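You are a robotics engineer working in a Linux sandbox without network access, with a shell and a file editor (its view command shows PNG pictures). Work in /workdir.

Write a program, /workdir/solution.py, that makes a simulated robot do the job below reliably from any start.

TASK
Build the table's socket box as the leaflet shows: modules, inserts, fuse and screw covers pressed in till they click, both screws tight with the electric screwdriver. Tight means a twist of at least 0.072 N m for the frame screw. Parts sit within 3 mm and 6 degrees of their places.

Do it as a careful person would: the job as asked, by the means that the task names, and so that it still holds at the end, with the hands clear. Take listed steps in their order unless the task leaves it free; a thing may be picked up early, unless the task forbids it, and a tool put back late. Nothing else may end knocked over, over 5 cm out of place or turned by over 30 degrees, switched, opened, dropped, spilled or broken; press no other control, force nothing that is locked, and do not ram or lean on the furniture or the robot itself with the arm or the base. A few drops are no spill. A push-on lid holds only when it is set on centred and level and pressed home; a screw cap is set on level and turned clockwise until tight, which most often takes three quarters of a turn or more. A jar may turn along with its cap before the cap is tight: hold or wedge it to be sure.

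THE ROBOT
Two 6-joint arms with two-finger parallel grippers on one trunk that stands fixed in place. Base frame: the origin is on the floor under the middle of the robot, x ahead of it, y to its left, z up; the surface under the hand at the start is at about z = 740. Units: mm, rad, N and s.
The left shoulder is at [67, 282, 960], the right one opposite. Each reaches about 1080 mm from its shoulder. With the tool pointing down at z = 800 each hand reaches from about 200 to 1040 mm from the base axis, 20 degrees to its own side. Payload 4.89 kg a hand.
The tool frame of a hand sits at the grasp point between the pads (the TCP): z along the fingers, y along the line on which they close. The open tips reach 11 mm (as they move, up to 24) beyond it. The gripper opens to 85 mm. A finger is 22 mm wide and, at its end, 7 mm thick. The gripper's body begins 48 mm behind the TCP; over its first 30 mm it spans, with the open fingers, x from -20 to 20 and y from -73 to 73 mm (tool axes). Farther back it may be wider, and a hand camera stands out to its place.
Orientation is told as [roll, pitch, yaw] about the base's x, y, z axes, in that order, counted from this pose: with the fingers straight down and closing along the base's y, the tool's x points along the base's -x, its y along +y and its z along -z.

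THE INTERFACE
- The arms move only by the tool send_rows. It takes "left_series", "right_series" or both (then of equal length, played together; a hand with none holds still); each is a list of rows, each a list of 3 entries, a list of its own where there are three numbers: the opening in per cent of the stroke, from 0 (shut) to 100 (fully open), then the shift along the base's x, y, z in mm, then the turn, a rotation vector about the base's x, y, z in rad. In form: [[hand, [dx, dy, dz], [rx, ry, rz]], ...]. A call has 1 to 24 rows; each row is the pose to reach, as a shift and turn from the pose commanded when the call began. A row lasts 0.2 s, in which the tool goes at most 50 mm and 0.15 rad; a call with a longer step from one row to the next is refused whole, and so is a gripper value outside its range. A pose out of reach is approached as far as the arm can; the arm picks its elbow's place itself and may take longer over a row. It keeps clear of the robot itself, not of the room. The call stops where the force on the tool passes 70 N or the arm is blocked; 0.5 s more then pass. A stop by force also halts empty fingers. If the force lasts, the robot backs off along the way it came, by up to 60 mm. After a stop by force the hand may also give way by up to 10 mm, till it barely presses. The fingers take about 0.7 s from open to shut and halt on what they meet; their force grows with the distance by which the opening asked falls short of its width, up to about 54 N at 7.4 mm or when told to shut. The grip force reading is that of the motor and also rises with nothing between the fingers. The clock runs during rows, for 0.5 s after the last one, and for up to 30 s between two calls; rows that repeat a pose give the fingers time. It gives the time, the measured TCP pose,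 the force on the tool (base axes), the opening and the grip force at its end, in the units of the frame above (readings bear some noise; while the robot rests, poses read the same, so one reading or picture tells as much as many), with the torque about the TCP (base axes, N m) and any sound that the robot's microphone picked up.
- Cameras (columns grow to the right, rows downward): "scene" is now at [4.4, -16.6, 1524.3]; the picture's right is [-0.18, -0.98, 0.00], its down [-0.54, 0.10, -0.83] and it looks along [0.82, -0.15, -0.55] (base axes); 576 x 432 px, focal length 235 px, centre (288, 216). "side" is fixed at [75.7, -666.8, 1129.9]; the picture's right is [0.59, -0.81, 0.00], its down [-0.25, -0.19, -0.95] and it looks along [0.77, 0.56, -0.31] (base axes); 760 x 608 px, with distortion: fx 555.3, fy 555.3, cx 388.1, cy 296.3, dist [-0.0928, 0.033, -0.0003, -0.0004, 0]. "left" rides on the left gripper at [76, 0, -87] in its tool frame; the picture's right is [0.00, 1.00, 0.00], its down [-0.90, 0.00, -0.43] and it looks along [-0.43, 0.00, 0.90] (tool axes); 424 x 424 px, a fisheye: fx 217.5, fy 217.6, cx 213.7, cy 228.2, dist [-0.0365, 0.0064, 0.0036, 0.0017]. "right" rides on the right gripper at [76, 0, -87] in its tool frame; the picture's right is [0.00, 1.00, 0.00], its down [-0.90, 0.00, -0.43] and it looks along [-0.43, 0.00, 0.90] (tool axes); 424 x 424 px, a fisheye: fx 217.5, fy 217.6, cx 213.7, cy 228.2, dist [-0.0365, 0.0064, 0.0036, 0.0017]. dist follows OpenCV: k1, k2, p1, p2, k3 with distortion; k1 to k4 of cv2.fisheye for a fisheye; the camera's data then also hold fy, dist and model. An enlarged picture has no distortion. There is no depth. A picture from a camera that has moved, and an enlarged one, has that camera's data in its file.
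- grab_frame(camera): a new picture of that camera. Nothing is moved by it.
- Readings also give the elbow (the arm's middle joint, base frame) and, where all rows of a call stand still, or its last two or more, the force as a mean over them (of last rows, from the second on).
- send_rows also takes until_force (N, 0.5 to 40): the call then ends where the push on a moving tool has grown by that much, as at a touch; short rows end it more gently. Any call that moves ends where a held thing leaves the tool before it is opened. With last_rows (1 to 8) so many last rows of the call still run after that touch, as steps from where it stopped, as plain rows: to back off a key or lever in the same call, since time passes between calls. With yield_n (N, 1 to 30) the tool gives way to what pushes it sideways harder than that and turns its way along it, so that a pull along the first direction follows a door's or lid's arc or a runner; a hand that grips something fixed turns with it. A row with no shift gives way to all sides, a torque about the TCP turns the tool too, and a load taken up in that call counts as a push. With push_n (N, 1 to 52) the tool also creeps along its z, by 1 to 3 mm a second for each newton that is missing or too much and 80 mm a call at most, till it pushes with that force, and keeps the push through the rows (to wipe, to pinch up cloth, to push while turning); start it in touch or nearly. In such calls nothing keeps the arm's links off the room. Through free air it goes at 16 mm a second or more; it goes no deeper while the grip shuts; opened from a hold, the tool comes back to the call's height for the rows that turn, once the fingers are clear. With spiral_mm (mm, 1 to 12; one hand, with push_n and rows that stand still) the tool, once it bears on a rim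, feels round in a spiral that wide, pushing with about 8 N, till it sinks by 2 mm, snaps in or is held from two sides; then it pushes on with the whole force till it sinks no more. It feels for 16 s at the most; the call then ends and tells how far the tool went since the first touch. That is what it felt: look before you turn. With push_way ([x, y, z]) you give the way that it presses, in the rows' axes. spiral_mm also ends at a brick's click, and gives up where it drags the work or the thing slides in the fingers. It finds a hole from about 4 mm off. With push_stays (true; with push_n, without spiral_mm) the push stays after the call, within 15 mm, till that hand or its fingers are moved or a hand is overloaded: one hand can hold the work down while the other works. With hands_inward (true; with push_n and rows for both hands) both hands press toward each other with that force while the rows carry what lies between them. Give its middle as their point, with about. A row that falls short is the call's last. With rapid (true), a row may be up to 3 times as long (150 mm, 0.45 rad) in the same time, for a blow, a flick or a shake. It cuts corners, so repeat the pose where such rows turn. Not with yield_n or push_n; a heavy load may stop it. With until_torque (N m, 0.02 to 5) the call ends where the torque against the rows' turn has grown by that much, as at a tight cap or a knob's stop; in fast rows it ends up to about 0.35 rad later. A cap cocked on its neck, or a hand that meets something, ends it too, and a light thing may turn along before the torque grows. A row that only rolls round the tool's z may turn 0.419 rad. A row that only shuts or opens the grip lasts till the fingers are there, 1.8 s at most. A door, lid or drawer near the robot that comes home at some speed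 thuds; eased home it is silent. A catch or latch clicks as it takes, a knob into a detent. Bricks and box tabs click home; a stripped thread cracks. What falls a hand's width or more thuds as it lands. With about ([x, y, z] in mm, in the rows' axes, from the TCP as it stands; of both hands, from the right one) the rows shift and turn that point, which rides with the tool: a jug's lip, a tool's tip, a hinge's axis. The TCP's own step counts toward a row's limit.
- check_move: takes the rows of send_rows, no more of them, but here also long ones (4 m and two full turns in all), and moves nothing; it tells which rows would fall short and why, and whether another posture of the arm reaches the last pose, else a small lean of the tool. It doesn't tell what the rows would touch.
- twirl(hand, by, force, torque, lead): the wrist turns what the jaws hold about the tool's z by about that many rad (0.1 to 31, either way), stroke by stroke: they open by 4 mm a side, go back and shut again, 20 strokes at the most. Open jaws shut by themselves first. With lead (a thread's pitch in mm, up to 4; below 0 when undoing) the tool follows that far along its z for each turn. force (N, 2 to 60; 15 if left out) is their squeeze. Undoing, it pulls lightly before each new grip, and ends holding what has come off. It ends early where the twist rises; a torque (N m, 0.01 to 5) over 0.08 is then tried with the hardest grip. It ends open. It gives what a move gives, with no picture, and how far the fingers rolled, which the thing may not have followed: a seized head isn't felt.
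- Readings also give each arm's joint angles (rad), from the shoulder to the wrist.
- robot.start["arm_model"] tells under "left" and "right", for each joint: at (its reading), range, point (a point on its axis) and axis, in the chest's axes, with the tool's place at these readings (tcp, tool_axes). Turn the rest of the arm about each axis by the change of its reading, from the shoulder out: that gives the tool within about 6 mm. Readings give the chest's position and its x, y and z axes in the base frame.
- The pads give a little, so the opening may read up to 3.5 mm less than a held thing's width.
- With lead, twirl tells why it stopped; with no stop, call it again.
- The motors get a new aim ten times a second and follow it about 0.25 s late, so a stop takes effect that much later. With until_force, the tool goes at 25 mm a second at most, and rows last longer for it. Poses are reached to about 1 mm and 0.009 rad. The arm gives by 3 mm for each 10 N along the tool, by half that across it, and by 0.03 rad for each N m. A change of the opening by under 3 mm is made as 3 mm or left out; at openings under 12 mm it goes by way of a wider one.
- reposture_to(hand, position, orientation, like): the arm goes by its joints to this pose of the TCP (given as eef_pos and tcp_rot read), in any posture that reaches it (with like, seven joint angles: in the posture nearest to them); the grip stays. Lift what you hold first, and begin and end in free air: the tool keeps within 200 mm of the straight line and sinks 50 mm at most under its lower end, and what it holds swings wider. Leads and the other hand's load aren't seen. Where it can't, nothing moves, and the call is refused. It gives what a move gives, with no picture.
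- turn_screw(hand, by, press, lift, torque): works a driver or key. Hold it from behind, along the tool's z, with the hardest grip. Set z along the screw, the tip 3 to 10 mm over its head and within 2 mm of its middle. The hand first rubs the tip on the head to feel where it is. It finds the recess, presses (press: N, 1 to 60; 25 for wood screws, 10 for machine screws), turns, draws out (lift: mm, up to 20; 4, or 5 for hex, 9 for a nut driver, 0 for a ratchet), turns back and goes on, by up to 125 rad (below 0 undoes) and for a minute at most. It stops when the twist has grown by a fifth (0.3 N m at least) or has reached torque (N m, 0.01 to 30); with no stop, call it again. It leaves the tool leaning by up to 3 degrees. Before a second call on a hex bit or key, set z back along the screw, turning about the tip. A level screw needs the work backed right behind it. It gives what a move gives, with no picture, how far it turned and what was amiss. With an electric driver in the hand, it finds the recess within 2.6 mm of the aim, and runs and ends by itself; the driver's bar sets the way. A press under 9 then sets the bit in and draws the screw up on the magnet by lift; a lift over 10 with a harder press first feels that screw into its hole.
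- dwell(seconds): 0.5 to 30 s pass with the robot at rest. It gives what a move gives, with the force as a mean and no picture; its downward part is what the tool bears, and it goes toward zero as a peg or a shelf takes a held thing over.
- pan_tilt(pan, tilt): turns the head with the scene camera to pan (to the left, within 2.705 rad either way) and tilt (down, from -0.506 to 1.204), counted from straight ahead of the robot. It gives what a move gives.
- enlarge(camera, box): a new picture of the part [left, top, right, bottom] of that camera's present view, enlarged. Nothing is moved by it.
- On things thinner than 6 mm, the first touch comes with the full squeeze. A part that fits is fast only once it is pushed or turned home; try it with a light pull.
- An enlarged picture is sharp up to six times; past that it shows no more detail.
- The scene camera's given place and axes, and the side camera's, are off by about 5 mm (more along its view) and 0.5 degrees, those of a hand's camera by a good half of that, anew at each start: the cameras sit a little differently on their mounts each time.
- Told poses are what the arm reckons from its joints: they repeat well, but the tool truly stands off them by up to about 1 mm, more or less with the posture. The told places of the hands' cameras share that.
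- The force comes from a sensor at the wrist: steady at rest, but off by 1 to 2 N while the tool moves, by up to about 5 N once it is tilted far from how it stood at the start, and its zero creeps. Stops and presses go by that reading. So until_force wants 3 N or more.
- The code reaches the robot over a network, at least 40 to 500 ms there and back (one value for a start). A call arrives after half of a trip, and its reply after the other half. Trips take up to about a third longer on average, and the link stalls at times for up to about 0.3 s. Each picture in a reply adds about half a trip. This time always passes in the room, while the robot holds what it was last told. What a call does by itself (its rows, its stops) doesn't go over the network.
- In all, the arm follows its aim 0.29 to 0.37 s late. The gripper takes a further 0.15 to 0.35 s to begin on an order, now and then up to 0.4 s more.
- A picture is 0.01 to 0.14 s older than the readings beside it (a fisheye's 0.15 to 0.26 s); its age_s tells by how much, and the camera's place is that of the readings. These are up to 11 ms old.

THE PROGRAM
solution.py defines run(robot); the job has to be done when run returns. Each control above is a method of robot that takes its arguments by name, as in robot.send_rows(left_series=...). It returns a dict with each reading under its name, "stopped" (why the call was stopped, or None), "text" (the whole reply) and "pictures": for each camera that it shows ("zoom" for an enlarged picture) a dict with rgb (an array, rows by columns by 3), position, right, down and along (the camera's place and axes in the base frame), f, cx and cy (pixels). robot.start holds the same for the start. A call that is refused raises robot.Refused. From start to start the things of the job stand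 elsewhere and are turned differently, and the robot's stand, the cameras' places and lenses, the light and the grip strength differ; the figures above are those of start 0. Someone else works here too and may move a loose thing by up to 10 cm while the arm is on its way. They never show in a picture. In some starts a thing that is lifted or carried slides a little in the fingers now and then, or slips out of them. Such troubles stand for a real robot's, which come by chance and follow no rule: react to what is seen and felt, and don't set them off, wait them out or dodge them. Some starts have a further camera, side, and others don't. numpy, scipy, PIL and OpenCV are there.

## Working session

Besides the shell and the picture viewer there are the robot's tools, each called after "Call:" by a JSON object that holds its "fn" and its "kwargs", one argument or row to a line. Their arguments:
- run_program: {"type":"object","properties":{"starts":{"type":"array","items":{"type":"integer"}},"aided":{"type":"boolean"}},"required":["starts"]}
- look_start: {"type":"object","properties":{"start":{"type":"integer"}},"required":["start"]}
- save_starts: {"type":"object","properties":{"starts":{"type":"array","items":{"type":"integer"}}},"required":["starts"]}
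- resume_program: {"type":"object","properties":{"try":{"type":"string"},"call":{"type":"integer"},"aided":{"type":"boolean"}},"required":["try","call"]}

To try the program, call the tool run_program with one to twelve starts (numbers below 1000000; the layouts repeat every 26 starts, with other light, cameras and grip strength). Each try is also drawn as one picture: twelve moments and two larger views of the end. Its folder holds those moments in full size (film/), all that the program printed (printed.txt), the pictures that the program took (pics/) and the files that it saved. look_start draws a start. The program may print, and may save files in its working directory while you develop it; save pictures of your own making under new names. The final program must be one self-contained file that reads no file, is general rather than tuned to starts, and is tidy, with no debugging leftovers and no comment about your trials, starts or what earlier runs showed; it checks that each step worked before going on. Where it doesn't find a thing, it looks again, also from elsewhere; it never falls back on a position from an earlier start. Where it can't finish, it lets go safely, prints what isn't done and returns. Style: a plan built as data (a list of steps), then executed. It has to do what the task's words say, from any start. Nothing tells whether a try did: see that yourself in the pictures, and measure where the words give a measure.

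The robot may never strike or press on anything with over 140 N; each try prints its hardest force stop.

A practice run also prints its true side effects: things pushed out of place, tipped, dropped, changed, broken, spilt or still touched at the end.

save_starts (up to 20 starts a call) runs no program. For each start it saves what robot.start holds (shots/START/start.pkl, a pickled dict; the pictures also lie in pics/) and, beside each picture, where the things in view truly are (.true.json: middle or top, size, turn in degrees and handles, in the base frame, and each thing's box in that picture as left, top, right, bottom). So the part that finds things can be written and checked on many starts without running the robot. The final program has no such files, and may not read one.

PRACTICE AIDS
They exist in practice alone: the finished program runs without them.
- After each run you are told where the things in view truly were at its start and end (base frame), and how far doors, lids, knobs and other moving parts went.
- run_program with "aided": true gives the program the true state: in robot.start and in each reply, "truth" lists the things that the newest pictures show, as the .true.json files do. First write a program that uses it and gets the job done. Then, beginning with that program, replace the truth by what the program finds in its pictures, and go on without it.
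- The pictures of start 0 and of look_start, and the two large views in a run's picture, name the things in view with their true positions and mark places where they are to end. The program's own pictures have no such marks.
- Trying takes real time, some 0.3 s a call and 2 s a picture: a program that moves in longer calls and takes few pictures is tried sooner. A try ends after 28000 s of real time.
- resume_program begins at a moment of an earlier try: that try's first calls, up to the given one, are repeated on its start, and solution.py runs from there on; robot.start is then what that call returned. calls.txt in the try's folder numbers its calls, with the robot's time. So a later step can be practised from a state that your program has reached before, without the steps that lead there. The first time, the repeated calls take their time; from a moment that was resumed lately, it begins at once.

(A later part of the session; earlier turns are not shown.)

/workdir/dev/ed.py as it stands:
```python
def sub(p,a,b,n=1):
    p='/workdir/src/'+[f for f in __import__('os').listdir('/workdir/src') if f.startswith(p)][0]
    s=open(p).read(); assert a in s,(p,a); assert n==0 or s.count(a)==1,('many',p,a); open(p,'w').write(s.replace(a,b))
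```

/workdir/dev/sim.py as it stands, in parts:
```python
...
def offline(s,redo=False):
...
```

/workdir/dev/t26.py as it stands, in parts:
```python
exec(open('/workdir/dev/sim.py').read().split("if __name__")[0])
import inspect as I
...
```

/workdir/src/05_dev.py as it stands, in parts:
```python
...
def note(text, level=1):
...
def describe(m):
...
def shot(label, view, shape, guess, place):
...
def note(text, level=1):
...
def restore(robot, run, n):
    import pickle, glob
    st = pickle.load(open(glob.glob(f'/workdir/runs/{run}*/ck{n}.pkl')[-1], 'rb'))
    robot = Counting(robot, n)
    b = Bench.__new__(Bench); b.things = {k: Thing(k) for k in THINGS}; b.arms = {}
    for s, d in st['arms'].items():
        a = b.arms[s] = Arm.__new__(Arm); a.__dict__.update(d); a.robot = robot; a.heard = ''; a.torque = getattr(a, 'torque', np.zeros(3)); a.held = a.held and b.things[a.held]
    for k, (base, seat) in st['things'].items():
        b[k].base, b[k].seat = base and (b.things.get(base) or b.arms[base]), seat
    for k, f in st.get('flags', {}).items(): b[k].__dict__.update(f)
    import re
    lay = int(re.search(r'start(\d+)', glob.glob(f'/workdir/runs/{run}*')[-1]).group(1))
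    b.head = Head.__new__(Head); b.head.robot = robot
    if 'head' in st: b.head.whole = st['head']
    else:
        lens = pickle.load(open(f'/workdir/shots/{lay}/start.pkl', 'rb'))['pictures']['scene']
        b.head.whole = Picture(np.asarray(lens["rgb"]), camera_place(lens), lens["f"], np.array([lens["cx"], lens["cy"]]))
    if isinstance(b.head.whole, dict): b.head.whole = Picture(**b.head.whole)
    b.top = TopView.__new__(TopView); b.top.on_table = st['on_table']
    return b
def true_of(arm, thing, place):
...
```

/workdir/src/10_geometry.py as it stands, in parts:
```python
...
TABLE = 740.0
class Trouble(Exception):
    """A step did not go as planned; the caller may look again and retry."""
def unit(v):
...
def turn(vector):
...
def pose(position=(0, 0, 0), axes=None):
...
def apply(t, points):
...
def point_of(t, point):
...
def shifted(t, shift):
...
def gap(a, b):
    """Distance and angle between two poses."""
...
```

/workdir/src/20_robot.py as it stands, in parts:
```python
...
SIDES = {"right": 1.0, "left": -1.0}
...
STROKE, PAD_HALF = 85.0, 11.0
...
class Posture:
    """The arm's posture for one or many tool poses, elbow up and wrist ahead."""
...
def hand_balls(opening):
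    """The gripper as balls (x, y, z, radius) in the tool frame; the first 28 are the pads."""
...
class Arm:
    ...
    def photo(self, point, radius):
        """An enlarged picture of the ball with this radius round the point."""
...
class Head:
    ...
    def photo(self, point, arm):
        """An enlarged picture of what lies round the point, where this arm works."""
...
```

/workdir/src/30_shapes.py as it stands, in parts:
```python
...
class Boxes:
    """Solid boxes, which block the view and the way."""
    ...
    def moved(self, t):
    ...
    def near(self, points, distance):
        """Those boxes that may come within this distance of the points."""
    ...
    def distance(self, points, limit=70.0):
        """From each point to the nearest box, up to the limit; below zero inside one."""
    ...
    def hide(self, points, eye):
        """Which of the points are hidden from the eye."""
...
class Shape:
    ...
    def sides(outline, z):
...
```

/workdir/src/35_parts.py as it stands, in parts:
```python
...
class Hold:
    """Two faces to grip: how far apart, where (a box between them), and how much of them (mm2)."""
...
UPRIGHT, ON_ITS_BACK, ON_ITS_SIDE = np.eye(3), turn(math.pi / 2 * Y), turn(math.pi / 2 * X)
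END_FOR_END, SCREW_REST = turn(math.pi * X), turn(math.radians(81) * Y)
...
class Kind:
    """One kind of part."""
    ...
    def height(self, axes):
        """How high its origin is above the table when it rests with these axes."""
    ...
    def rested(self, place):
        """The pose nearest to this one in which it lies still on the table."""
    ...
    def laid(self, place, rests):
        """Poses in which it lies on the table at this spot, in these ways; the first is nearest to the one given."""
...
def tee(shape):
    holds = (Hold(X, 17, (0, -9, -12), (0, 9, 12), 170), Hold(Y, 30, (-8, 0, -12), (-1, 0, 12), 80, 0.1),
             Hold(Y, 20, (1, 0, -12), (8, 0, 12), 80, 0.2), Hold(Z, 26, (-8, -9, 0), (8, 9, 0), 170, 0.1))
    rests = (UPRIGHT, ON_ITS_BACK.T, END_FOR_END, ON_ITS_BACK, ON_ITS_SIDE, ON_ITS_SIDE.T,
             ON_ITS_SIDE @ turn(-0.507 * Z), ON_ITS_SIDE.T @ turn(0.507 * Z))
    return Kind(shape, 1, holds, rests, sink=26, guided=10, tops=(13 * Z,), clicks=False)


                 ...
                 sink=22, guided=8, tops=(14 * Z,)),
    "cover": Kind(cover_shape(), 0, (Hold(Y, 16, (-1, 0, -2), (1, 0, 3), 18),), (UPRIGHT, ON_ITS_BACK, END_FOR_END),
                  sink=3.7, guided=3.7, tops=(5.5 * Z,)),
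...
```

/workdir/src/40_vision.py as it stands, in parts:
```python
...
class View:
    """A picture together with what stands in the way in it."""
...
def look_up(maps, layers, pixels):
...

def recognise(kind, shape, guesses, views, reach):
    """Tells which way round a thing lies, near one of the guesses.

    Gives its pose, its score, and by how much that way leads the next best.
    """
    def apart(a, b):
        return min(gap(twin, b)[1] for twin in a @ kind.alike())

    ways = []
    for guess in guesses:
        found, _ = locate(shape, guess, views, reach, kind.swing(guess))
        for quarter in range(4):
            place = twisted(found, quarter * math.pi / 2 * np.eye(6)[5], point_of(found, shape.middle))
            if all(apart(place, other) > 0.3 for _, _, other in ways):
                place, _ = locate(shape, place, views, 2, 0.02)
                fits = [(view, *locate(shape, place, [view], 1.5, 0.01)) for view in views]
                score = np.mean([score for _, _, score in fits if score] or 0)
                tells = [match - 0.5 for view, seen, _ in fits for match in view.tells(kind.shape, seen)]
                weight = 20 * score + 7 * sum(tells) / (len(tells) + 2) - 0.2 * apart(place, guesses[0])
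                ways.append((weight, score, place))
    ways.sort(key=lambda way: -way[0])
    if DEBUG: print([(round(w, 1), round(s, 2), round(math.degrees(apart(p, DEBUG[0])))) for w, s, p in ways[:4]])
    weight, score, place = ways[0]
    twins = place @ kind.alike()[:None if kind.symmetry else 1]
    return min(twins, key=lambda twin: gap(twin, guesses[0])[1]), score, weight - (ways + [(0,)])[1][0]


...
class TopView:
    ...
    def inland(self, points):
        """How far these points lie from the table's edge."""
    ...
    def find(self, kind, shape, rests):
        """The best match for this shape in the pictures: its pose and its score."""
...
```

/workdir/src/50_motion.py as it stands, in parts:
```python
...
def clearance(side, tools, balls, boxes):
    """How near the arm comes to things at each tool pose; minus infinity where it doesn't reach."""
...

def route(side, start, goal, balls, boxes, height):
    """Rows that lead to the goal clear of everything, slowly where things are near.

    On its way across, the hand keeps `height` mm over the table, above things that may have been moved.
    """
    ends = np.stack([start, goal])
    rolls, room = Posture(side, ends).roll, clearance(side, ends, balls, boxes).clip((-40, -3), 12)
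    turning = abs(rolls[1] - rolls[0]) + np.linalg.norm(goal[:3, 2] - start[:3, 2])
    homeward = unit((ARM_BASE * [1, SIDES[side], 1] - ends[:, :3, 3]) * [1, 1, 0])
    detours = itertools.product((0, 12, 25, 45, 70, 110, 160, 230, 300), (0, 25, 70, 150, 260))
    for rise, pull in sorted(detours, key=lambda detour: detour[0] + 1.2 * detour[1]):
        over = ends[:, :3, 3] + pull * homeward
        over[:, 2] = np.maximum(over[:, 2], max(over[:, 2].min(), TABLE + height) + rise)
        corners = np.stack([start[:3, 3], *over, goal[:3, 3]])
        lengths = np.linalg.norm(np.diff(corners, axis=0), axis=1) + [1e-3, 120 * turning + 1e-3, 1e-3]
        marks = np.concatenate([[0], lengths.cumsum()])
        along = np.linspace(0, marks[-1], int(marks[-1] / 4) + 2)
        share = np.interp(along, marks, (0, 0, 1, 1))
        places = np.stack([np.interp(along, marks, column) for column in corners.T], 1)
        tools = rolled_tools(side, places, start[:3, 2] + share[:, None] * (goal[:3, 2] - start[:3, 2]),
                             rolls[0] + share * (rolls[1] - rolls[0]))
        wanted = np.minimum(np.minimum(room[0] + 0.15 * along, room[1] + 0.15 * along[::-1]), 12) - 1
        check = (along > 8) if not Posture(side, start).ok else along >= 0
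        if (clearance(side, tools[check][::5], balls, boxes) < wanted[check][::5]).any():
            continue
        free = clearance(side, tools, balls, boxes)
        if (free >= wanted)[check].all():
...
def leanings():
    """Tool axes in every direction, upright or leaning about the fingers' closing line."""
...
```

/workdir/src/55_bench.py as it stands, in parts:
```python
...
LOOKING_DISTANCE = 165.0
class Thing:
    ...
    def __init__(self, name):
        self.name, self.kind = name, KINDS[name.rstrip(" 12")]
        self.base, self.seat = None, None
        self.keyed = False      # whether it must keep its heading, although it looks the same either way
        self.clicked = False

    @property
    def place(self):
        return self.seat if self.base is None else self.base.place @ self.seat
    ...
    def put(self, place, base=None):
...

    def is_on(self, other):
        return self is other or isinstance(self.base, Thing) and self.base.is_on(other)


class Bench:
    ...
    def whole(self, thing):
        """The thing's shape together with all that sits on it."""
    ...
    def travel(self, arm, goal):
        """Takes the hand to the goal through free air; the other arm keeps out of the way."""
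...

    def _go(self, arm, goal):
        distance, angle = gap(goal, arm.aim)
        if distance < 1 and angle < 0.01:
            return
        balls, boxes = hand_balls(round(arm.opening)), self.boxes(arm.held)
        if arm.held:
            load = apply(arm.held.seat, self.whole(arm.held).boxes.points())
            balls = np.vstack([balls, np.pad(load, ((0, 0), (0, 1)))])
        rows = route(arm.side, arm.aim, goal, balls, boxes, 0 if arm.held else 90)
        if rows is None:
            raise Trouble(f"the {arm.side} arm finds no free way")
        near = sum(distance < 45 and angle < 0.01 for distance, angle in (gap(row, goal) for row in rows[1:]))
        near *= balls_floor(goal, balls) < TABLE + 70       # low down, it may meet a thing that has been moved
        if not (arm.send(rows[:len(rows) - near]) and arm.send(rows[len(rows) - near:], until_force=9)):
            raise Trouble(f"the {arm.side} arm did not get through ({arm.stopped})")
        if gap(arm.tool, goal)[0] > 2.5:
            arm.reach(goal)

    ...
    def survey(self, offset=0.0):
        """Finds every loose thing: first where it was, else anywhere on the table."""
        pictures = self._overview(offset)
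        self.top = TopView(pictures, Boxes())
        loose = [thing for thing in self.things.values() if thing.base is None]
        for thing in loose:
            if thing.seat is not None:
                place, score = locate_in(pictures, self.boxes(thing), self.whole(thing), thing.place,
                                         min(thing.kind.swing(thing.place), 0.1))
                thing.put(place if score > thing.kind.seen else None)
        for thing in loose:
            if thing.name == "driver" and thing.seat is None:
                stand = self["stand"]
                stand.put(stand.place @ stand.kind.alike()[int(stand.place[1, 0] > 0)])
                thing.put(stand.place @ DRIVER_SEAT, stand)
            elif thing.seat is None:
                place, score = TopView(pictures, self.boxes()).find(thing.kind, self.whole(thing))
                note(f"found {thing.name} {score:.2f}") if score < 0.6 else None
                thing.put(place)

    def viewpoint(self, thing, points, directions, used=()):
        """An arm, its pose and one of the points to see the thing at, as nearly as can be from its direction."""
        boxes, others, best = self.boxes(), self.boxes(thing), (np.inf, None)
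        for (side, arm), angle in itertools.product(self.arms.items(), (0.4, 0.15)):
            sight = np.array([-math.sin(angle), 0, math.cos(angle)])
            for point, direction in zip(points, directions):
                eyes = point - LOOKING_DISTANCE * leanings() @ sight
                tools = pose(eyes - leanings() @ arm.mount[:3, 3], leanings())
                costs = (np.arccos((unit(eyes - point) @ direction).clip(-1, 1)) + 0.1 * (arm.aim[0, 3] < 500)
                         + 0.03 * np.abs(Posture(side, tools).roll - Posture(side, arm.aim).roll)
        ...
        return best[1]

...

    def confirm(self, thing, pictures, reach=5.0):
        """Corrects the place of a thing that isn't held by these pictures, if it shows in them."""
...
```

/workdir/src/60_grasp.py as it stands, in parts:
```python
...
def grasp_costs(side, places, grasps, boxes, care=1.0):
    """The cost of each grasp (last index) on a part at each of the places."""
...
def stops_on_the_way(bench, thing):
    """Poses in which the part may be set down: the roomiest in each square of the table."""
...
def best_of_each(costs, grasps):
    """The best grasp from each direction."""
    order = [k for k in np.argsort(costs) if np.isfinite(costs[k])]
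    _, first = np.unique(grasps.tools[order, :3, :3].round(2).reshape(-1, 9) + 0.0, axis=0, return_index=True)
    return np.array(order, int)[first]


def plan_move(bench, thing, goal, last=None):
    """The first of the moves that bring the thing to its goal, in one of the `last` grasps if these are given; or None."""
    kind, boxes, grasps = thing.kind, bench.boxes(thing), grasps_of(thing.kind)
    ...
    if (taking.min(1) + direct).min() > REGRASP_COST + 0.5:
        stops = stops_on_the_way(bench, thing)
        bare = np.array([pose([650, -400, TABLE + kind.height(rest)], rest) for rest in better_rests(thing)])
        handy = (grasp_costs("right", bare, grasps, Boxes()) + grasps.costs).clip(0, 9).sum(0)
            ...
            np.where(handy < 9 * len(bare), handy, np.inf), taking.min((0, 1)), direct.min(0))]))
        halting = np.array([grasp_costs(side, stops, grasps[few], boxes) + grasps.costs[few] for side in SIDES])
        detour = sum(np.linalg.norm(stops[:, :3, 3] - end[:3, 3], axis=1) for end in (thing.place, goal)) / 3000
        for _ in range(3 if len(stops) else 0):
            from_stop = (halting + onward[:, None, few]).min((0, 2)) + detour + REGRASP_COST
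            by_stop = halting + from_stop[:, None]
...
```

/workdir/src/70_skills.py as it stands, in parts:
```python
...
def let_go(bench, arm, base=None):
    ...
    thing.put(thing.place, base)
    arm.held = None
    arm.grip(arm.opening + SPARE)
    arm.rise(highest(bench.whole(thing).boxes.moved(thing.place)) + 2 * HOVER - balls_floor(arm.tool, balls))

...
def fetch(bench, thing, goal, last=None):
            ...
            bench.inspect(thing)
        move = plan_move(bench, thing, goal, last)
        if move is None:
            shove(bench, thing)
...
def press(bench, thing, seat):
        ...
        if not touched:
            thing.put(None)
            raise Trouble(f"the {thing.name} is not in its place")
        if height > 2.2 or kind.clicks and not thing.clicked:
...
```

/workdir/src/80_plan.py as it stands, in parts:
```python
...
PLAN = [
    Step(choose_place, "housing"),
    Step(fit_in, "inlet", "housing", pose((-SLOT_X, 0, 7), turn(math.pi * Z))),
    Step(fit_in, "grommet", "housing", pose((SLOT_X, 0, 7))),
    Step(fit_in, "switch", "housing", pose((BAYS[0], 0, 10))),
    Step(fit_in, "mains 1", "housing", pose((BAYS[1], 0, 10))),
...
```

```bash
cd /workdir && cat > /tmp/e.py <<'EOF'
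exec(open('/workdir/dev/ed.py').read())
import re
sub('40','''def recognise(kind, shape, guesses, views, reach):
    """Tells which way round a thing lies, near one of the guesses.

    Gives its pose, its score, and by how much that way leads the next best.
    """''','''def recognise(kind, shape, guesses, views, reach, before, trust=0.0):
    """Tells which way round a thing lies, near one of the guesses; the first counts `trust` more.

    Gives its pose, its score, and by how much that way leads the next best.
    Of ways that look the same, the one that is nearest to its pose `before` is taken.
    """''')
sub('40','''- 0.2 * apart(place, guesses[0])
                ways.append((weight, score, place))''','''- 0.2 * apart(place, before)
                ways.append((weight + trust * (guess is guesses[0]), score, place))''')
sub('40','gap(twin, guesses[0])[1]), score','gap(twin, before)[1]), score')
s=open('src/55_bench.py').read()
a=s.index('    def viewpoint('); b=s.index('    def confirm(')
s=s[:a]+'''    def viewpoint(self, thing, points, directions):
        """An arm, its pose and one of the points to see the thing at, as nearly as can be from its direction."""
        boxes, others, best = self.boxes(), self.boxes(thing), (np.inf, None)
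        for (side, arm), angle in itertools.product(self.arms.items(), (0.4, 0.15)):
            sight = np.array([-math.sin(angle), 0, math.cos(angle)])
            for point, direction in zip(points, directions):
                eyes = point - LOOKING_DISTANCE * leanings() @ sight
                tools = pose(eyes - leanings() @ arm.mount[:3, 3], leanings())
                costs = (np.arccos((unit(eyes - point) @ direction).clip(-1, 1)) + 0.1 * (arm.aim[0, 3] < 500)
                         + 0.03 * np.abs(Posture(side, tools).roll - Posture(side, arm.aim).roll)
                         + 0.1 * np.arccos(-tools[:, 2, 2].clip(-1, 1)))
                order = [k for k in np.argsort(costs) if costs[k] < best[0]]
                free = clearance(side, tools[order], hand_balls(STROKE), boxes) > 12
                corners, close = point + 5 * np.array([X, -X, Y, -Y]) + 2 * Z, others.near(point, LOOKING_DISTANCE)
                for k in itertools.compress(order, free):
                    cost = costs[k] + close.hide(corners, eyes[k]).mean()
                    best = min(best, (cost, (arm, tools[k], point)), key=lambda pair: pair[0])
        if best[1] is None:
            raise Trouble(f"there is no place to see the {thing.name} from")
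        return best[1]

    def look_at(self, thing, points, directions, margin):
        """Views of the thing from close by, from the handiest of these directions."""
        arm, tool, point = self.viewpoint(thing, points, directions)
        self.travel(arm, tool)
        shape = thing.kind.shape
        points = [point_of(thing.place, shape.middle)] if shape.size < 100 else [point, *apply(thing.place, [-150 * X, 150 * X])]
        self.looking = arm
        return [View(arm.photo(point, min(shape.size / 2 + margin, 90)), self.boxes(thing)) for point in points]

    def inspect(self, thing):
        """Takes a close look at a loose thing: just where it lies, and which way round. In doubt, it looks from all sides."""
        if thing.seat is None:
            raise Trouble(f"the {thing.name} is not in sight")
        kind, shape = thing.kind, self.whole(thing)
        thing.put(kind.rested(thing.place))
        middle, before = point_of(thing.place, shape.middle), thing.place if thing.last is None else thing.last
        tells = [(point_of(thing.place, point), unit(thing.place[:3, :3] @ normal + Z))
                 for point, normal, _ in kind.shape.tells[:2] if thing.place[2, :3] @ normal > -0.5]
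        views = self.look_at(thing, *zip(*(tells or [(middle, Z)])), 10)
        place, score, lead = recognise(kind, shape, [thing.place], views, 6, before)
        note(f"  #{shot(f'inspect {thing.name} {score:.2f}', views[0], shape, thing.place, place)} inspect {thing.name} {score:.2f} lead {lead:.1f} {(place - thing.place)[:3, 3].round(1)} {true_of(self.looking, thing, place)}", 2)
        if thing.upset or lead < 1.2 or score < kind.seen + 0.2 * (len(kind.rests) > 1):
            way = thing.place[:3, np.abs(thing.place[2, :3]).argmin()]
            for side in (way, np.cross(way, Z), -way, np.cross(Z, way)):
                views += self.look_at(thing, [middle], [unit(side + Z)], 24)
            guesses = kind.laid(thing.place, kind.rests)
            place, score, lead = recognise(kind, shape, guesses, views, 24, before, 1.5 * (not thing.upset))
            note(f"  #{[shot(f'round {thing.name} {score:.2f}', view, shape, thing.place, place) for view in views[1:]][0]} round {thing.name} {score:.2f} lead {lead:.1f} {(place - thing.place)[:3, 3].round(1)} {true_of(self.looking, thing, place)}")
            if score < kind.seen + 0.05:
                thing.lose()
                raise Trouble(f"the {thing.name} is not where it was")
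        thing.put(place)
        thing.upset, thing.last = lead < 1.2, None

'''+s[b:]
open('src/55_bench.py','w').write(s)
sub('55','''        self.clicked = False
''','''        self.clicked = False
        self.upset = False      # whether it is in doubt which way up it lies
        self.last = None        # its pose when it got lost
''')
sub('55','''    def is_on(self, other):''','''    def lose(self):
        self.last, self.upset, self.keyed = self.place, True, False
        self.put(None)

    def is_on(self, other):''')
sub('55','''                thing.put(place if score > thing.kind.seen else None)
''','''                thing.put(place)
                if score < thing.kind.seen:
                    thing.lose()
''')
sub('55','''.find(thing.kind, self.whole(thing))
''','''.find(thing.kind, self.whole(thing), thing.kind.rests * thing.upset)
''')
sub('55','''if score < 0.6 else None''','''if score < 0.6 or thing.upset else None''')
sub('55','''note(f"found {thing.name} {score:.2f}")''','''note(f"found {thing.name} {score:.2f} {place is not None and place[:3, 3].round()}")''')
sub('70','''            thing.put(None)
            raise Trouble(f"the {thing.name} is not in its place")''','''            thing.lose()
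            raise Trouble(f"the {thing.name} is not in its place")''')
sub('70','''        arm.held = None
        thing.put(None)
''','''        arm.held = None
        thing.lose()
''')
sub('35','''    rests = (UPRIGHT, ON_ITS_BACK.T, END_FOR_END, ON_ITS_BACK, ON_ITS_SIDE, ON_ITS_SIDE.T,
             ON_ITS_SIDE @ turn(-0.507 * Z), ON_ITS_SIDE.T @ turn(0.507 * Z))
    return Kind(shape, 1, holds, rests, sink=26''','''    rests = (UPRIGHT, ON_ITS_BACK.T, ON_ITS_BACK, ON_ITS_SIDE, ON_ITS_SIDE @ turn(-0.507 * Z))
    if shape.tells:     # without them, it is the same either way up
        rests += tuple(rest @ END_FOR_END for rest in (UPRIGHT, *rests[3:]))
    return Kind(shape, 1, holds, rests, sink=26''')
# planner: set down from a small height
sub('60','def plan_move(bench, thing, goal, last=None):\n    """The first of the moves that bring the thing to its goal, in one of the `last` grasps if these are given; or None."""',
 'def plan_move(bench, thing, goal, last=None, fall=0.0):\n    """The first of the moves that bring the thing to its goal, in one of the `last` grasps if these are given; or None.\n\n    At a stop on the way, the thing may be let go `fall` mm over the table.\n    """')
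sub('60','stops = stops_on_the_way(bench, thing)\n        bare = np.array([pose([650, -400, TABLE + kind.height(rest)], rest)','stops = shifted(stops_on_the_way(bench, thing), fall * Z)\n        bare = np.array([pose([650, -400, TABLE + fall + kind.height(rest)], rest)')
sub('60','''        halting = np.array([grasp_costs(side, stops, grasps[few], boxes) + grasps.costs[few] for side in SIDES])
''','''        halting, resuming = (np.array([grasp_costs(side, shifted(stops, -lower * Z), grasps[few], boxes) + grasps.costs[few]
                                       for side in SIDES]) for lower in (0, fall))
''')
sub('60','from_stop = (halting + onward','from_stop = (resuming + onward')
sub('70','move = plan_move(bench, thing, goal, last)\n','move = plan_move(bench, thing, goal, last) or plan_move(bench, thing, goal, last, 6)\n')
# routes over bare table
sub('50','''def route(side, start, goal, balls, boxes, height):
    """Rows that lead to the goal clear of everything, slowly where things are near.
''','''def route(side, start, goal, balls, boxes, height, vias):
    """Rows that lead to the goal clear of everything, slowly where things are near, and if they can, over the vias.
''')
sub('50','''    for rise, pull in sorted(detours, key=lambda detour: detour[0] + 1.2 * detour[1]):
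        over = ends[:, :3, 3] + pull * homeward
        over[:, 2] = np.maximum(over[:, 2], max(over[:, 2].min(), TABLE + height) + rise)
        corners = np.stack([start[:3, 3], *over, goal[:3, 3]])
        lengths = np.linalg.norm(np.diff(corners, axis=0), axis=1) + [1e-3, 120 * turning + 1e-3, 1e-3]
        marks = np.concatenate([[0], lengths.cumsum()])
        along = np.linspace(0, marks[-1], int(marks[-1] / 4) + 2)
        share = np.interp(along, marks, (0, 0, 1, 1))
''','''    detours = [(rise, pull, ()) for rise, pull in sorted(detours, key=lambda detour: detour[0] + 1.2 * detour[1])]
    for rise, pull, stations in [(rise, 0, vias) for rise in (0, 12, 25, 45, 70) if len(vias)] + detours:
        first, last = ends[:, :3, 3] + pull * homeward
        level = max(min(first[2], last[2]), TABLE + height) + rise
        over = np.array([first, *((x, y, level) for x, y in stations), last])
        over[:, 2] = np.maximum(over[:, 2], level)
        corners = np.stack([start[:3, 3], *over, goal[:3, 3]])
        lengths = np.linalg.norm(np.diff(corners, axis=0), axis=1) + 1e-3
        lengths[1:-1] *= 1 + 120 * turning / lengths[1:-1].sum()
        marks = np.concatenate([[0], lengths.cumsum()])
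        along = np.linspace(0, marks[-1], int(marks[-1] / 4) + 2)
        share = np.interp(along, marks[[1, -2]], (0, 1))
''')
sub('55','''        rows = route(arm.side, arm.aim, goal, balls, boxes, 0 if arm.held else 90)
''','''        vias = self.bare_way(arm.held, point_of(goal, arm.held.seat[:3, 3])) if arm.held and distance > 60 else ()
        rows = route(arm.side, arm.aim, goal, balls, boxes, 0 if arm.held else 90, vias)
''')
sub('55','''    def _go(self, arm, goal):''','''    def bare_way(self, thing, goal):
        """Two points by which a small thing is carried to the goal over bare table, so that a slip does least harm."""
        if thing.kind.shape.size > 100:
            return ()
        ground = np.dstack([*np.meshgrid(np.arange(480, 1240, 8), np.arange(-760, 760, 8), indexing="ij"), np.full((95, 190), TABLE + 5)])
        reach = thing.kind.shape.size / 3 + 25
        housing = self["housing"].kind.shape.boxes.moved(self["housing"].place)
        risk = 1 + sum(weight * (1 - room / reach).clip(0, 1) for weight, room in (
            (6, self.boxes(thing).distance(ground)), (12, housing.distance(ground)), (12, self.top.inland(ground))))
        points = np.vstack([thing.place[:2, 3], goal[:2], ground[18:58:4, 20:172:4, :2].reshape(-1, 2)])
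        legs = points[:, None] + np.linspace(0.02, 0.98, 25)[:, None, None, None] * (points - points[:, None])
        costs = (look_up(risk[None], 0, (legs - ground[0, 0, :2])[..., ::-1] / 8).mean(0)
                 * np.linalg.norm(points - points[:, None], axis=-1))
        total = costs[0, :, None] + costs + costs[:, 1]
        return points[[k for k in np.unravel_index(total.argmin(), total.shape) if k > 1]]

    def _go(self, arm, goal):''')
EOF
python3 /tmp/e.py && sed -i "s/    for k, f in st.get('flags', {}).items(): b\[k\].__dict__.update(f)/&/" src/05_dev.py && cat dev/sim.py | head -70; grep -n "better_rests" -A3 src/60_grasp.py | head -20
```

```text
exec(open('/workdir/dev/lib.py').read())
class FakeArm:
    def __init__(s,side): s.side=side; s.held=None
def offline(s,redo=False):
    b=Bench.__new__(Bench); b.things={n:Thing(n) for n in THINGS}; S=survey_of(s); b._overview=lambda o:S
    f=f'/workdir/dev/bench{s}.pkl'
    if redo or not os.path.exists(f):
        b.survey(); pickle.dump({n:t.place for n,t in b.things.items()},open(f,'wb'))
    b.top=TopView(S,Boxes())
    for n,P in pickle.load(open(f,'rb')).items(): b[n].put(P,b['stand'] if n=='driver' else None)
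    T=[true_pose(t) for t in truths(s)]
    for n,Q in T:
        if n in('housing','fuse') or 'insert' in n:
            if (b[n].place[:3,:3]@Q[:3,:3].T)[0,0]<0: b[n].put(b[n].place@pose(axes=b[n].kind.twin))
    return b
if __name__=='__main__':
  for s in map(int,sys.argv[1:]):
    b=offline(s); out=[]; t0=time.time()
    for n,base,seat in [(st.thing,st.base,st.seat) for st in PLAN if st.base]:
        t=b[n]; k=t.kind; goal=shifted(b[base].place@seat,(k.sink-k.guided)*Z); txt=[]
        try:
            for i in range(4):
                m=plan_move(b,t,goal); txt.append(describe(m).split(' via')[0]); t.put(m.target)
                if m.arrives: break
        except Trouble as e: txt.append('NONE')
        t.base,t.seat=b[base],seat; out.append(n[:4]+': '+', '.join(txt))
    print(s,round(time.time()-t0),' | '.join(out),flush=True)
112:def better_rests(thing):
113-    """The ways in which the thing may be set down, so that it is no farther from upright than now."""
114-    rests = thing.kind.rests[:3]
115-    return [rest for rest in rests if rest is rests[0] or rest[2, 2] > max(thing.place[2, 2] - 0.8, -0.5)]
--
120:    places, room = free_places(bench, thing, better_rests(thing), np.arange(12) * math.tau / 12)
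121-    squares = (places[0, :, :2, 3] // (90, 110)) @ (100, 1)
122-    stops = []
123-    for square, (turned, free) in itertools.product(set(squares), zip(places, room)):
--
164:        bare = np.array([pose([650, -400, TABLE + fall + kind.height(rest)], rest) for rest in better_rests(thing)])
165-        handy = (grasp_costs("right", bare, grasps, Boxes()) + grasps.costs).clip(0, 9).sum(0)
166-        few = np.unique(np.concatenate([best_of_each(costs, grasps) for costs in (
167-            np.where(handy < 9 * len(bare), handy, np.inf), taking.min((0, 1)), direct.min(0))]))
```

```bash
cd /workdir && sed -i 's/pose(axes=b\[n\].kind.twin)/pose(axes=turn(math.pi*Z) if n=="housing" else END_FOR_END)/' dev/sim.py && cat > dev/t30.py <<'EOF'
src=open('/workdir/dev/sim.py').read(); exec(src[:src.index("if __name__")])
b=offline(int(sys.argv[1])); rng=np.random.default_rng(0)
for st in PLAN[1:]:
    if st.skill is tighten or st.thing=='driver': continue
    t=b[st.thing]; k=t.kind; goal=shifted(b[st.base].place@st.seat,(k.sink-k.guided)*Z); p0=t.place
    if st.thing in sys.argv[2].split(','):
      for j,rest in enumerate(k.rests):
        t.put(k.rested(pose(p0[:3,3],turn(rng.uniform(0,6)*Z)@rest))); txt=[]; t0=time.time()
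        for i in range(5):
            m=plan_move(b,t,goal); f=''
            if m is None: m=plan_move(b,t,goal,None,6); f='FALL '
            if m is None: txt.append('NONE'); break
            txt.append(f+describe(m).split(' via')[0]); t.put(m.target)
            if m.arrives: break
            t.put(k.rested(t.place))
        print(t.name,j,f'{time.time()-t0:.0f}s',', '.join(txt),flush=True)
    t.base,t.seat=b[st.base],st.seat
t0=time.time(); t=b['fuse']; t.put(pose([650,-500,760])); print(b.bare_way(t,b['switch'].place[:3,3]),b['housing'].place[:3,3],time.time()-t0)
EOF
(python3 dev/t30.py 3 "inlet,fuse,cover 1,screw 1" > /tmp/a.txt 2>&1 & python3 dev/t30.py 3 "switch,blue insert" > /tmp/b.txt 2>&1; wait); cat /tmp/a.txt /tmp/b.txt
```

```text
inlet 0 1s r w17 0>0 c0.2
inlet 1 13s r w20 60>-30 c2.6
inlet 2 12s r w30 -30>60 c2.9, r w17 0>0 c0.2
inlet 3 14s r w17 60>-30 c2.6, r w17 0>0 c0.2
inlet 4 26s r w26 46>-15 c4.8, l w30 60>-30 c2.3
inlet 5 27s r w30 -30>60 c5.2, l w30 -45>45 c2.6
inlet 6 12s r w17 60>-30 c1.9
inlet 7 26s r w26 46>-15 c4.8, l w30 60>-30 c2.3
fuse 0 4s l w12 60>-30 c2.3
fuse 1 9s NONE
screw 1 0 4s r w9 51>-30 c2.0
screw 1 1 7s NONE
cover 1 0 1s r w16 0>0 c0.5
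cover 1 1 21s NONE
cover 1 2 17s NONE
[[784. -56.]
 [848. -56.]] [863.95  66.99 758.82] 0.39333033561706543
switch 0 2s l w45 15>15 c0.3
switch 1 6s l w45 -30>60 c2.6, r w45 0>0 c0.2
switch 2 0s l w45 60>-30 c1.6
switch 3 6s l w45 -30>60 c3.9, l w45 60>-30 c1.5
switch 4 0s l w45 -30>60 c1.7
switch 5 6s l w45 -30>60 c2.6, r w45 0>0 c0.2
blue insert 0 18s r w17 60>-30 c2.6
blue insert 1 0s r w15 30>30 c0.8
blue insert 2 36s r w15 0>0 c3.9, r w15 -30>60 c2.4
blue insert 3 36s r w15 60>-30 c5.1, r w15 60>-30 c2.1
[[784. -56.]
 [848. -56.]] [863.95  66.99 758.82] 0.32619237899780273
```

```bash
cd /workdir && cat > /tmp/e.py <<'EOF'
exec(open('/workdir/dev/ed.py').read())
s=open('src/60_grasp.py').read()
a=s.index('        stops = shifted(stops_on_the_way'); b=s.index('        detour = sum(')
s=s[:a]+'''        stops, lifts = stops_on_the_way(bench, thing), sorted({0, fall})
        bare = np.array([[pose([700, -400, TABLE + kind.height(rest) + lift], turn(yaw * Z) @ rest) for yaw in (0, 1.6, 3.1, 4.7)]
                         for rest in better_rests(thing) for lift in lifts])
        stages = [taking.min((0, 1)), *(grasp_costs("right", bare, grasps, Boxes()).min(1) + grasps.costs), direct.min(0)]
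        few = np.unique(np.concatenate([best_of_each(a + b, grasps) for a, b in itertools.combinations(stages, 2)]))
        costs = np.array([[grasp_costs(side, shifted(stops, lift * Z), grasps[few], boxes) + grasps.costs[few]
                           for side in SIDES] for lift in lifts])
        stops, resuming, halting = shifted(stops, fall * Z), costs[0], costs[-1]
'''+s[b:]
s=s.replace('for _ in range(3 if len(stops) else 0):','for _ in range(3 if halting.size else 0):')
s=s.replace('''    """The best grasp from each direction."""''','''    """The best grasp from each of the best directions."""''').replace('return np.array(order, int)[first]','return np.array(order, int)[np.sort(first)[:14]]')
open('src/60_grasp.py','w').write(s)
sub('35','Hold(Y, 16, (-1, 0, -2), (1, 0, 3), 18)','Hold(Y, 16, (-1, 0, -4), (1, 0, 3), 18)')
EOF
python3 /tmp/e.py; (python3 dev/t30.py 3 "inlet,fuse,cover 1,screw 1" > /tmp/a.txt 2>&1 & python3 dev/t30.py 3 "switch,blue insert" > /tmp/b.txt 2>&1; wait); cat /tmp/a.txt /tmp/b.txt | grep -v '\[\[\|\]\]'
```

```text
inlet 0 1s r w17 0>0 c0.2
inlet 1 3s r w20 60>-30 c2.6
inlet 2 3s r w30 -30>60 c2.9, r w17 0>0 c0.2
inlet 3 2s r w17 60>-30 c2.6, r w17 0>0 c0.2
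inlet 4 6s r w26 46>-15 c4.4, l w30 60>-30 c2.3
inlet 5 6s r w30 -30>60 c4.9, l w30 60>-30 c2.3
inlet 6 2s r w17 60>-30 c1.9
inlet 7 4s r w26 46>-15 c4.4, l w30 60>-30 c2.3
fuse 0 4s l w12 60>-30 c2.3
fuse 1 5s r w12 60>-30 c5.0, l w12 60>-30 c2.3
screw 1 0 2s r w9 51>-30 c2.0
screw 1 1 7s NONE
cover 1 0 1s r w16 0>0 c0.5
cover 1 1 20s FALL r w16 60>-30 c3.5, r w16 0>0 c0.5
cover 1 2 32s FALL r w16 60>-30 c6.3, FALL r w16 60>-30 c3.4, r w16 0>0 c0.5
switch 0 1s l w45 15>15 c0.3
switch 1 3s l w45 -30>60 c2.6, r w45 0>0 c0.2
switch 2 0s l w45 60>-30 c1.6
switch 3 2s l w45 -30>60 c3.9, l w45 60>-30 c1.5
switch 4 0s l w45 -30>60 c1.7
switch 5 3s l w45 -30>60 c2.6, r w45 0>0 c0.2
blue insert 0 6s r w17 60>-30 c2.6
blue insert 1 0s r w15 30>30 c0.8
blue insert 2 8s r w15 0>0 c3.6, r w15 60>-30 c2.1
blue insert 3 10s r w15 60>-30 c4.7, r w15 60>-30 c2.0
```

```bash
cd /workdir && wc -l src/*.py && cat dev/mk.sh dev/res.sh dev/r2.py && cat src/05_dev.py src/10_geometry.py
```

```text
    71 src/05_dev.py
    92 src/10_geometry.py
   236 src/20_robot.py
   212 src/30_shapes.py
   284 src/35_parts.py
   426 src/40_vision.py
    77 src/50_motion.py
   233 src/55_bench.py
   182 src/60_grasp.py
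   418 src/70_skills.py
    61 src/80_plan.py
  2292 total
cd /workdir; cat src/*.py "$@" > solution.py; python3 -c "import solution"
# usage: res.sh file RUN CK [extra python]
cd /workdir; (echo; echo "RUN,CK='$2',$3"; echo "$4") > /tmp/res.py; sh dev/mk.sh $1 /tmp/res.py
VERBOSE=1
def run(robot):
    b=restore(robot,RUN,CK) if RUN else Bench(Counting(robot))
    if 'FIX' in globals(): exec(FIX)
    for k,st in list(enumerate(PLAN))[FROM:UPTO]:
        if b.top is not None: checkpoint(b,f'{k} {st}')
        if not carry_out(b,st): break
    checkpoint(b,'end')
VERBOSE = 1
DEBUG = []
def note(text, level=1):
    if level <= VERBOSE: print(text)
def describe(m):
    def lean(t): return round(math.degrees(math.acos(min(1,-t[2,2])))*(1 if t[2,0]>=0 else -1))
    return f"{m.side[0]} w{m.grasp.widths:.0f} {lean(m.source@m.grasp.tools)}>{lean(m.target@m.grasp.tools)} c{m.cost:.1f}"+("" if m.arrives else f" via {m.target[:2,3].round(0)} z{m.target[2,2]:.0f}")
SHOTS = []
def shot(label, view, shape, guess, place):
    import pickle
    p = view.picture
    im = cv2.resize((255 * (p.rgb / 255.) ** 0.75).astype('u1'), None, fx=1.5, fy=1.5, interpolation=cv2.INTER_CUBIC)
    pts, ac, w = view.outline(shape, place)
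    for q, ww in zip(p.project(pts), w):
        cv2.circle(im, tuple(np.round(((q + .5) * 1.5 - .5) * 8).astype(int)), 7, (255, 255, 0) if ww > 0.5 else (0, 255, 255), -1, cv2.LINE_AA, 3)
    im = np.ascontiguousarray(im[::-1, ::-1]); n = len(SHOTS); SHOTS.append(label)
    cv2.putText(im, f'{n} {label}', (4, 22), 0, 0.75, (0, 255, 255), 2)
    cv2.imwrite(f'd{n:03d}.jpg', im[:, :, ::-1], [cv2.IMWRITE_JPEG_QUALITY, 85])
    pickle.dump(dict(label=label, picture=dict(rgb=p.rgb, place=p.place, f=p.f, centre=p.centre, tool=p.tool, opening=p.opening, table=p.table),
                     blockers=(view.blockers.poses, view.blockers.halves), edges=shape.edges.astype('f4'), spots=shape.spots.astype('f4'), colours=shape.colours,
                     boxes=(shape.boxes.poses, shape.boxes.halves), guess=guess, place=place), open(f'd{n:03d}.pkl', 'wb'))
    return n
def note(text, level=1):
    open('trace.txt', 'a').write(text + '\n')
    if level <= VERBOSE: print(text)
def trace(arm, goal, rows, options):
    note(f"      {arm.side[0]} n{len(rows)} d{np.round(rows[-1][1], 1)} at {arm.tool[:3, 3].round(1)} err {(arm.tool - goal)[:3, 3].round(2)} {(1000 * turn_vector(arm.tool[:3, :3] @ goal[:3, :3].T)).round(0)} F{arm.force.round(0)} w{arm.opening} {options or ''} {arm.stopped or ''} {[l for l in arm.text.splitlines() if l.startswith('heard')] or ''}", 9)
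class Counting:
    def __init__(s, robot, n=0): s._r, s.n, s.start, s.Refused, s.last = robot, n, robot.start, robot.Refused, robot.start
    def __getattr__(s, name):
        f = getattr(s._r, name)
        def g(**k):
            r = f(**k); s.n += 1; s.last = r
            for t in r.get('truth') or []: TRUTH[t['name'] + str(t.get('id', ''))] = t
            return r
        return g
TRUTH = {}
def checkpoint(b, label):
    import pickle
    n = b.arms['left'].robot.n
    st = dict(things={k: (None if t.base is None else getattr(t.base, 'name', None) or t.base.side, t.seat) for k, t in b.things.items()},
              arms={s: {k: (v.name if k == 'held' and v else v) for k, v in a.__dict__.items() if k != 'robot'} for s, a in b.arms.items()},
              on_table=b.top.on_table, n=n, head=dict(b.head.whole.__dict__), flags={k: {f: v for f, v in t.__dict__.items() if f not in ('kind', 'base', 'seat')} for k, t in b.things.items()})
    pickle.dump(st, open(f'ck{n}.pkl', 'wb')); note(f'ck {n} {label}', 2)
def restore(robot, run, n):
    import pickle, glob
    st = pickle.load(open(glob.glob(f'/workdir/runs/{run}*/ck{n}.pkl')[-1], 'rb'))
    robot = Counting(robot, n)
    b = Bench.__new__(Bench); b.things = {k: Thing(k) for k in THINGS}; b.arms = {}
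    for s, d in st['arms'].items():
        a = b.arms[s] = Arm.__new__(Arm); a.__dict__.update(d); a.robot = robot; a.heard = ''; a.torque = getattr(a, 'torque', np.zeros(3)); a.held = a.held and b.things[a.held]
    for k, (base, seat) in st['things'].items():
        b[k].base, b[k].seat = base and (b.things.get(base) or b.arms[base]), seat
    for k, f in st.get('flags', {}).items(): b[k].__dict__.update(f)
    import re
    lay = int(re.search(r'start(\d+)', glob.glob(f'/workdir/runs/{run}*')[-1]).group(1))
    b.head = Head.__new__(Head); b.head.robot = robot
    if 'head' in st: b.head.whole = st['head']
    else:
        lens = pickle.load(open(f'/workdir/shots/{lay}/start.pkl', 'rb'))['pictures']['scene']
        b.head.whole = Picture(np.asarray(lens["rgb"]), camera_place(lens), lens["f"], np.array([lens["cx"], lens["cy"]]))
    if isinstance(b.head.whole, dict): b.head.whole = Picture(**b.head.whole)
    b.top = TopView.__new__(TopView); b.top.on_table = st['on_table']
    return b
def true_of(arm, thing, place):
    ts = arm.robot.last.get('truth') or []
    ts = [t for t in ts if 'centre' in t]
    if not ts: return ''
    t = min(ts, key=lambda t: np.linalg.norm(np.array(t['centre']) - place[:3, 3]))
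    d = np.array(t['centre']) - place[:3, 3]
    return f"true-est {d.round(1)} tilt {t.get('tilt')}/{np.degrees(np.arccos(np.clip(place[2, 2], -1, 1))):.0f}" if np.linalg.norm(d) < 25 else ''
import itertools
import math
from collections import Counter
from contextlib import suppress
from dataclasses import astuple, dataclass, field
from functools import lru_cache

import cv2
import numpy as np
from scipy.spatial.transform import Rotation

cv2.setNumThreads(1)

# ----------------------------------------------------------------------------
# Geometry: poses are 4 x 4 matrices in the base frame, in mm and rad
# ----------------------------------------------------------------------------

X, Y, Z = np.eye(3)
TABLE = 740.0


class Trouble(Exception):
    """A step did not go as planned; the caller may look again and retry."""


def unit(v):
    v = np.asarray(v, float)
    return v / np.maximum(np.linalg.norm(v, axis=-1, keepdims=True), 1e-12)


def turn(vector):
    return Rotation.from_rotvec(np.asarray(vector, float)).as_matrix()


def turn_vector(matrix):
    return Rotation.from_matrix(matrix).as_rotvec()


def pose(position=(0, 0, 0), axes=None):
    position = np.asarray(position, float)
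    axes = np.eye(3) if axes is None else np.asarray(axes, float)
    out = np.zeros(np.broadcast_shapes(position.shape[:-1], axes.shape[:-2]) + (4, 4))
    out[..., :3, :3], out[..., :3, 3], out[..., 3, 3] = axes, position, 1
    return out


def inverse(t):
    back = np.swapaxes(t[..., :3, :3], -1, -2)
    return pose(-(back @ t[..., :3, 3:])[..., 0], back)


def apply(t, points):
    return np.asarray(points, float) @ np.swapaxes(t[..., :3, :3], -1, -2) + t[..., None, :3, 3]


def point_of(t, point):
    return t[..., :3, :3] @ np.asarray(point, float) + t[..., :3, 3]


def shifted(t, shift):
    return pose(t[..., :3, 3] + shift, t[..., :3, :3])


def twisted(t, twist, pivot):
    """The pose t, turned about the pivot and shifted; twist = (shift, turn)."""
    spin = turn(twist[3:])
    return pose(spin @ (t[:3, 3] - pivot) + pivot + twist[:3], spin @ t[:3, :3])


def between(a, b, share):
    """The pose that lies this share of the way from a to b."""
    twist = np.concatenate([b[:3, 3] - a[:3, 3], turn_vector(b[:3, :3] @ a[:3, :3].T)])
    return twisted(a, share * twist, a[:3, 3])


def gap(a, b):
    """Distance and angle between two poses."""
    return (np.linalg.norm(a[:3, 3] - b[:3, 3]),
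            np.linalg.norm(turn_vector(a[:3, :3] @ b[:3, :3].T)))


def heading(angle):
    return np.stack([np.cos(angle), np.sin(angle), np.zeros_like(angle)], -1)


def tool_axes(closing, pointing):
    """Tool axes from the fingers' closing line and the way they point."""
    closing, pointing = np.broadcast_arrays(unit(closing), unit(pointing))
    return np.stack([np.cross(closing, pointing), closing, pointing], -1)


DOWN = tool_axes(Y, -Z)
```

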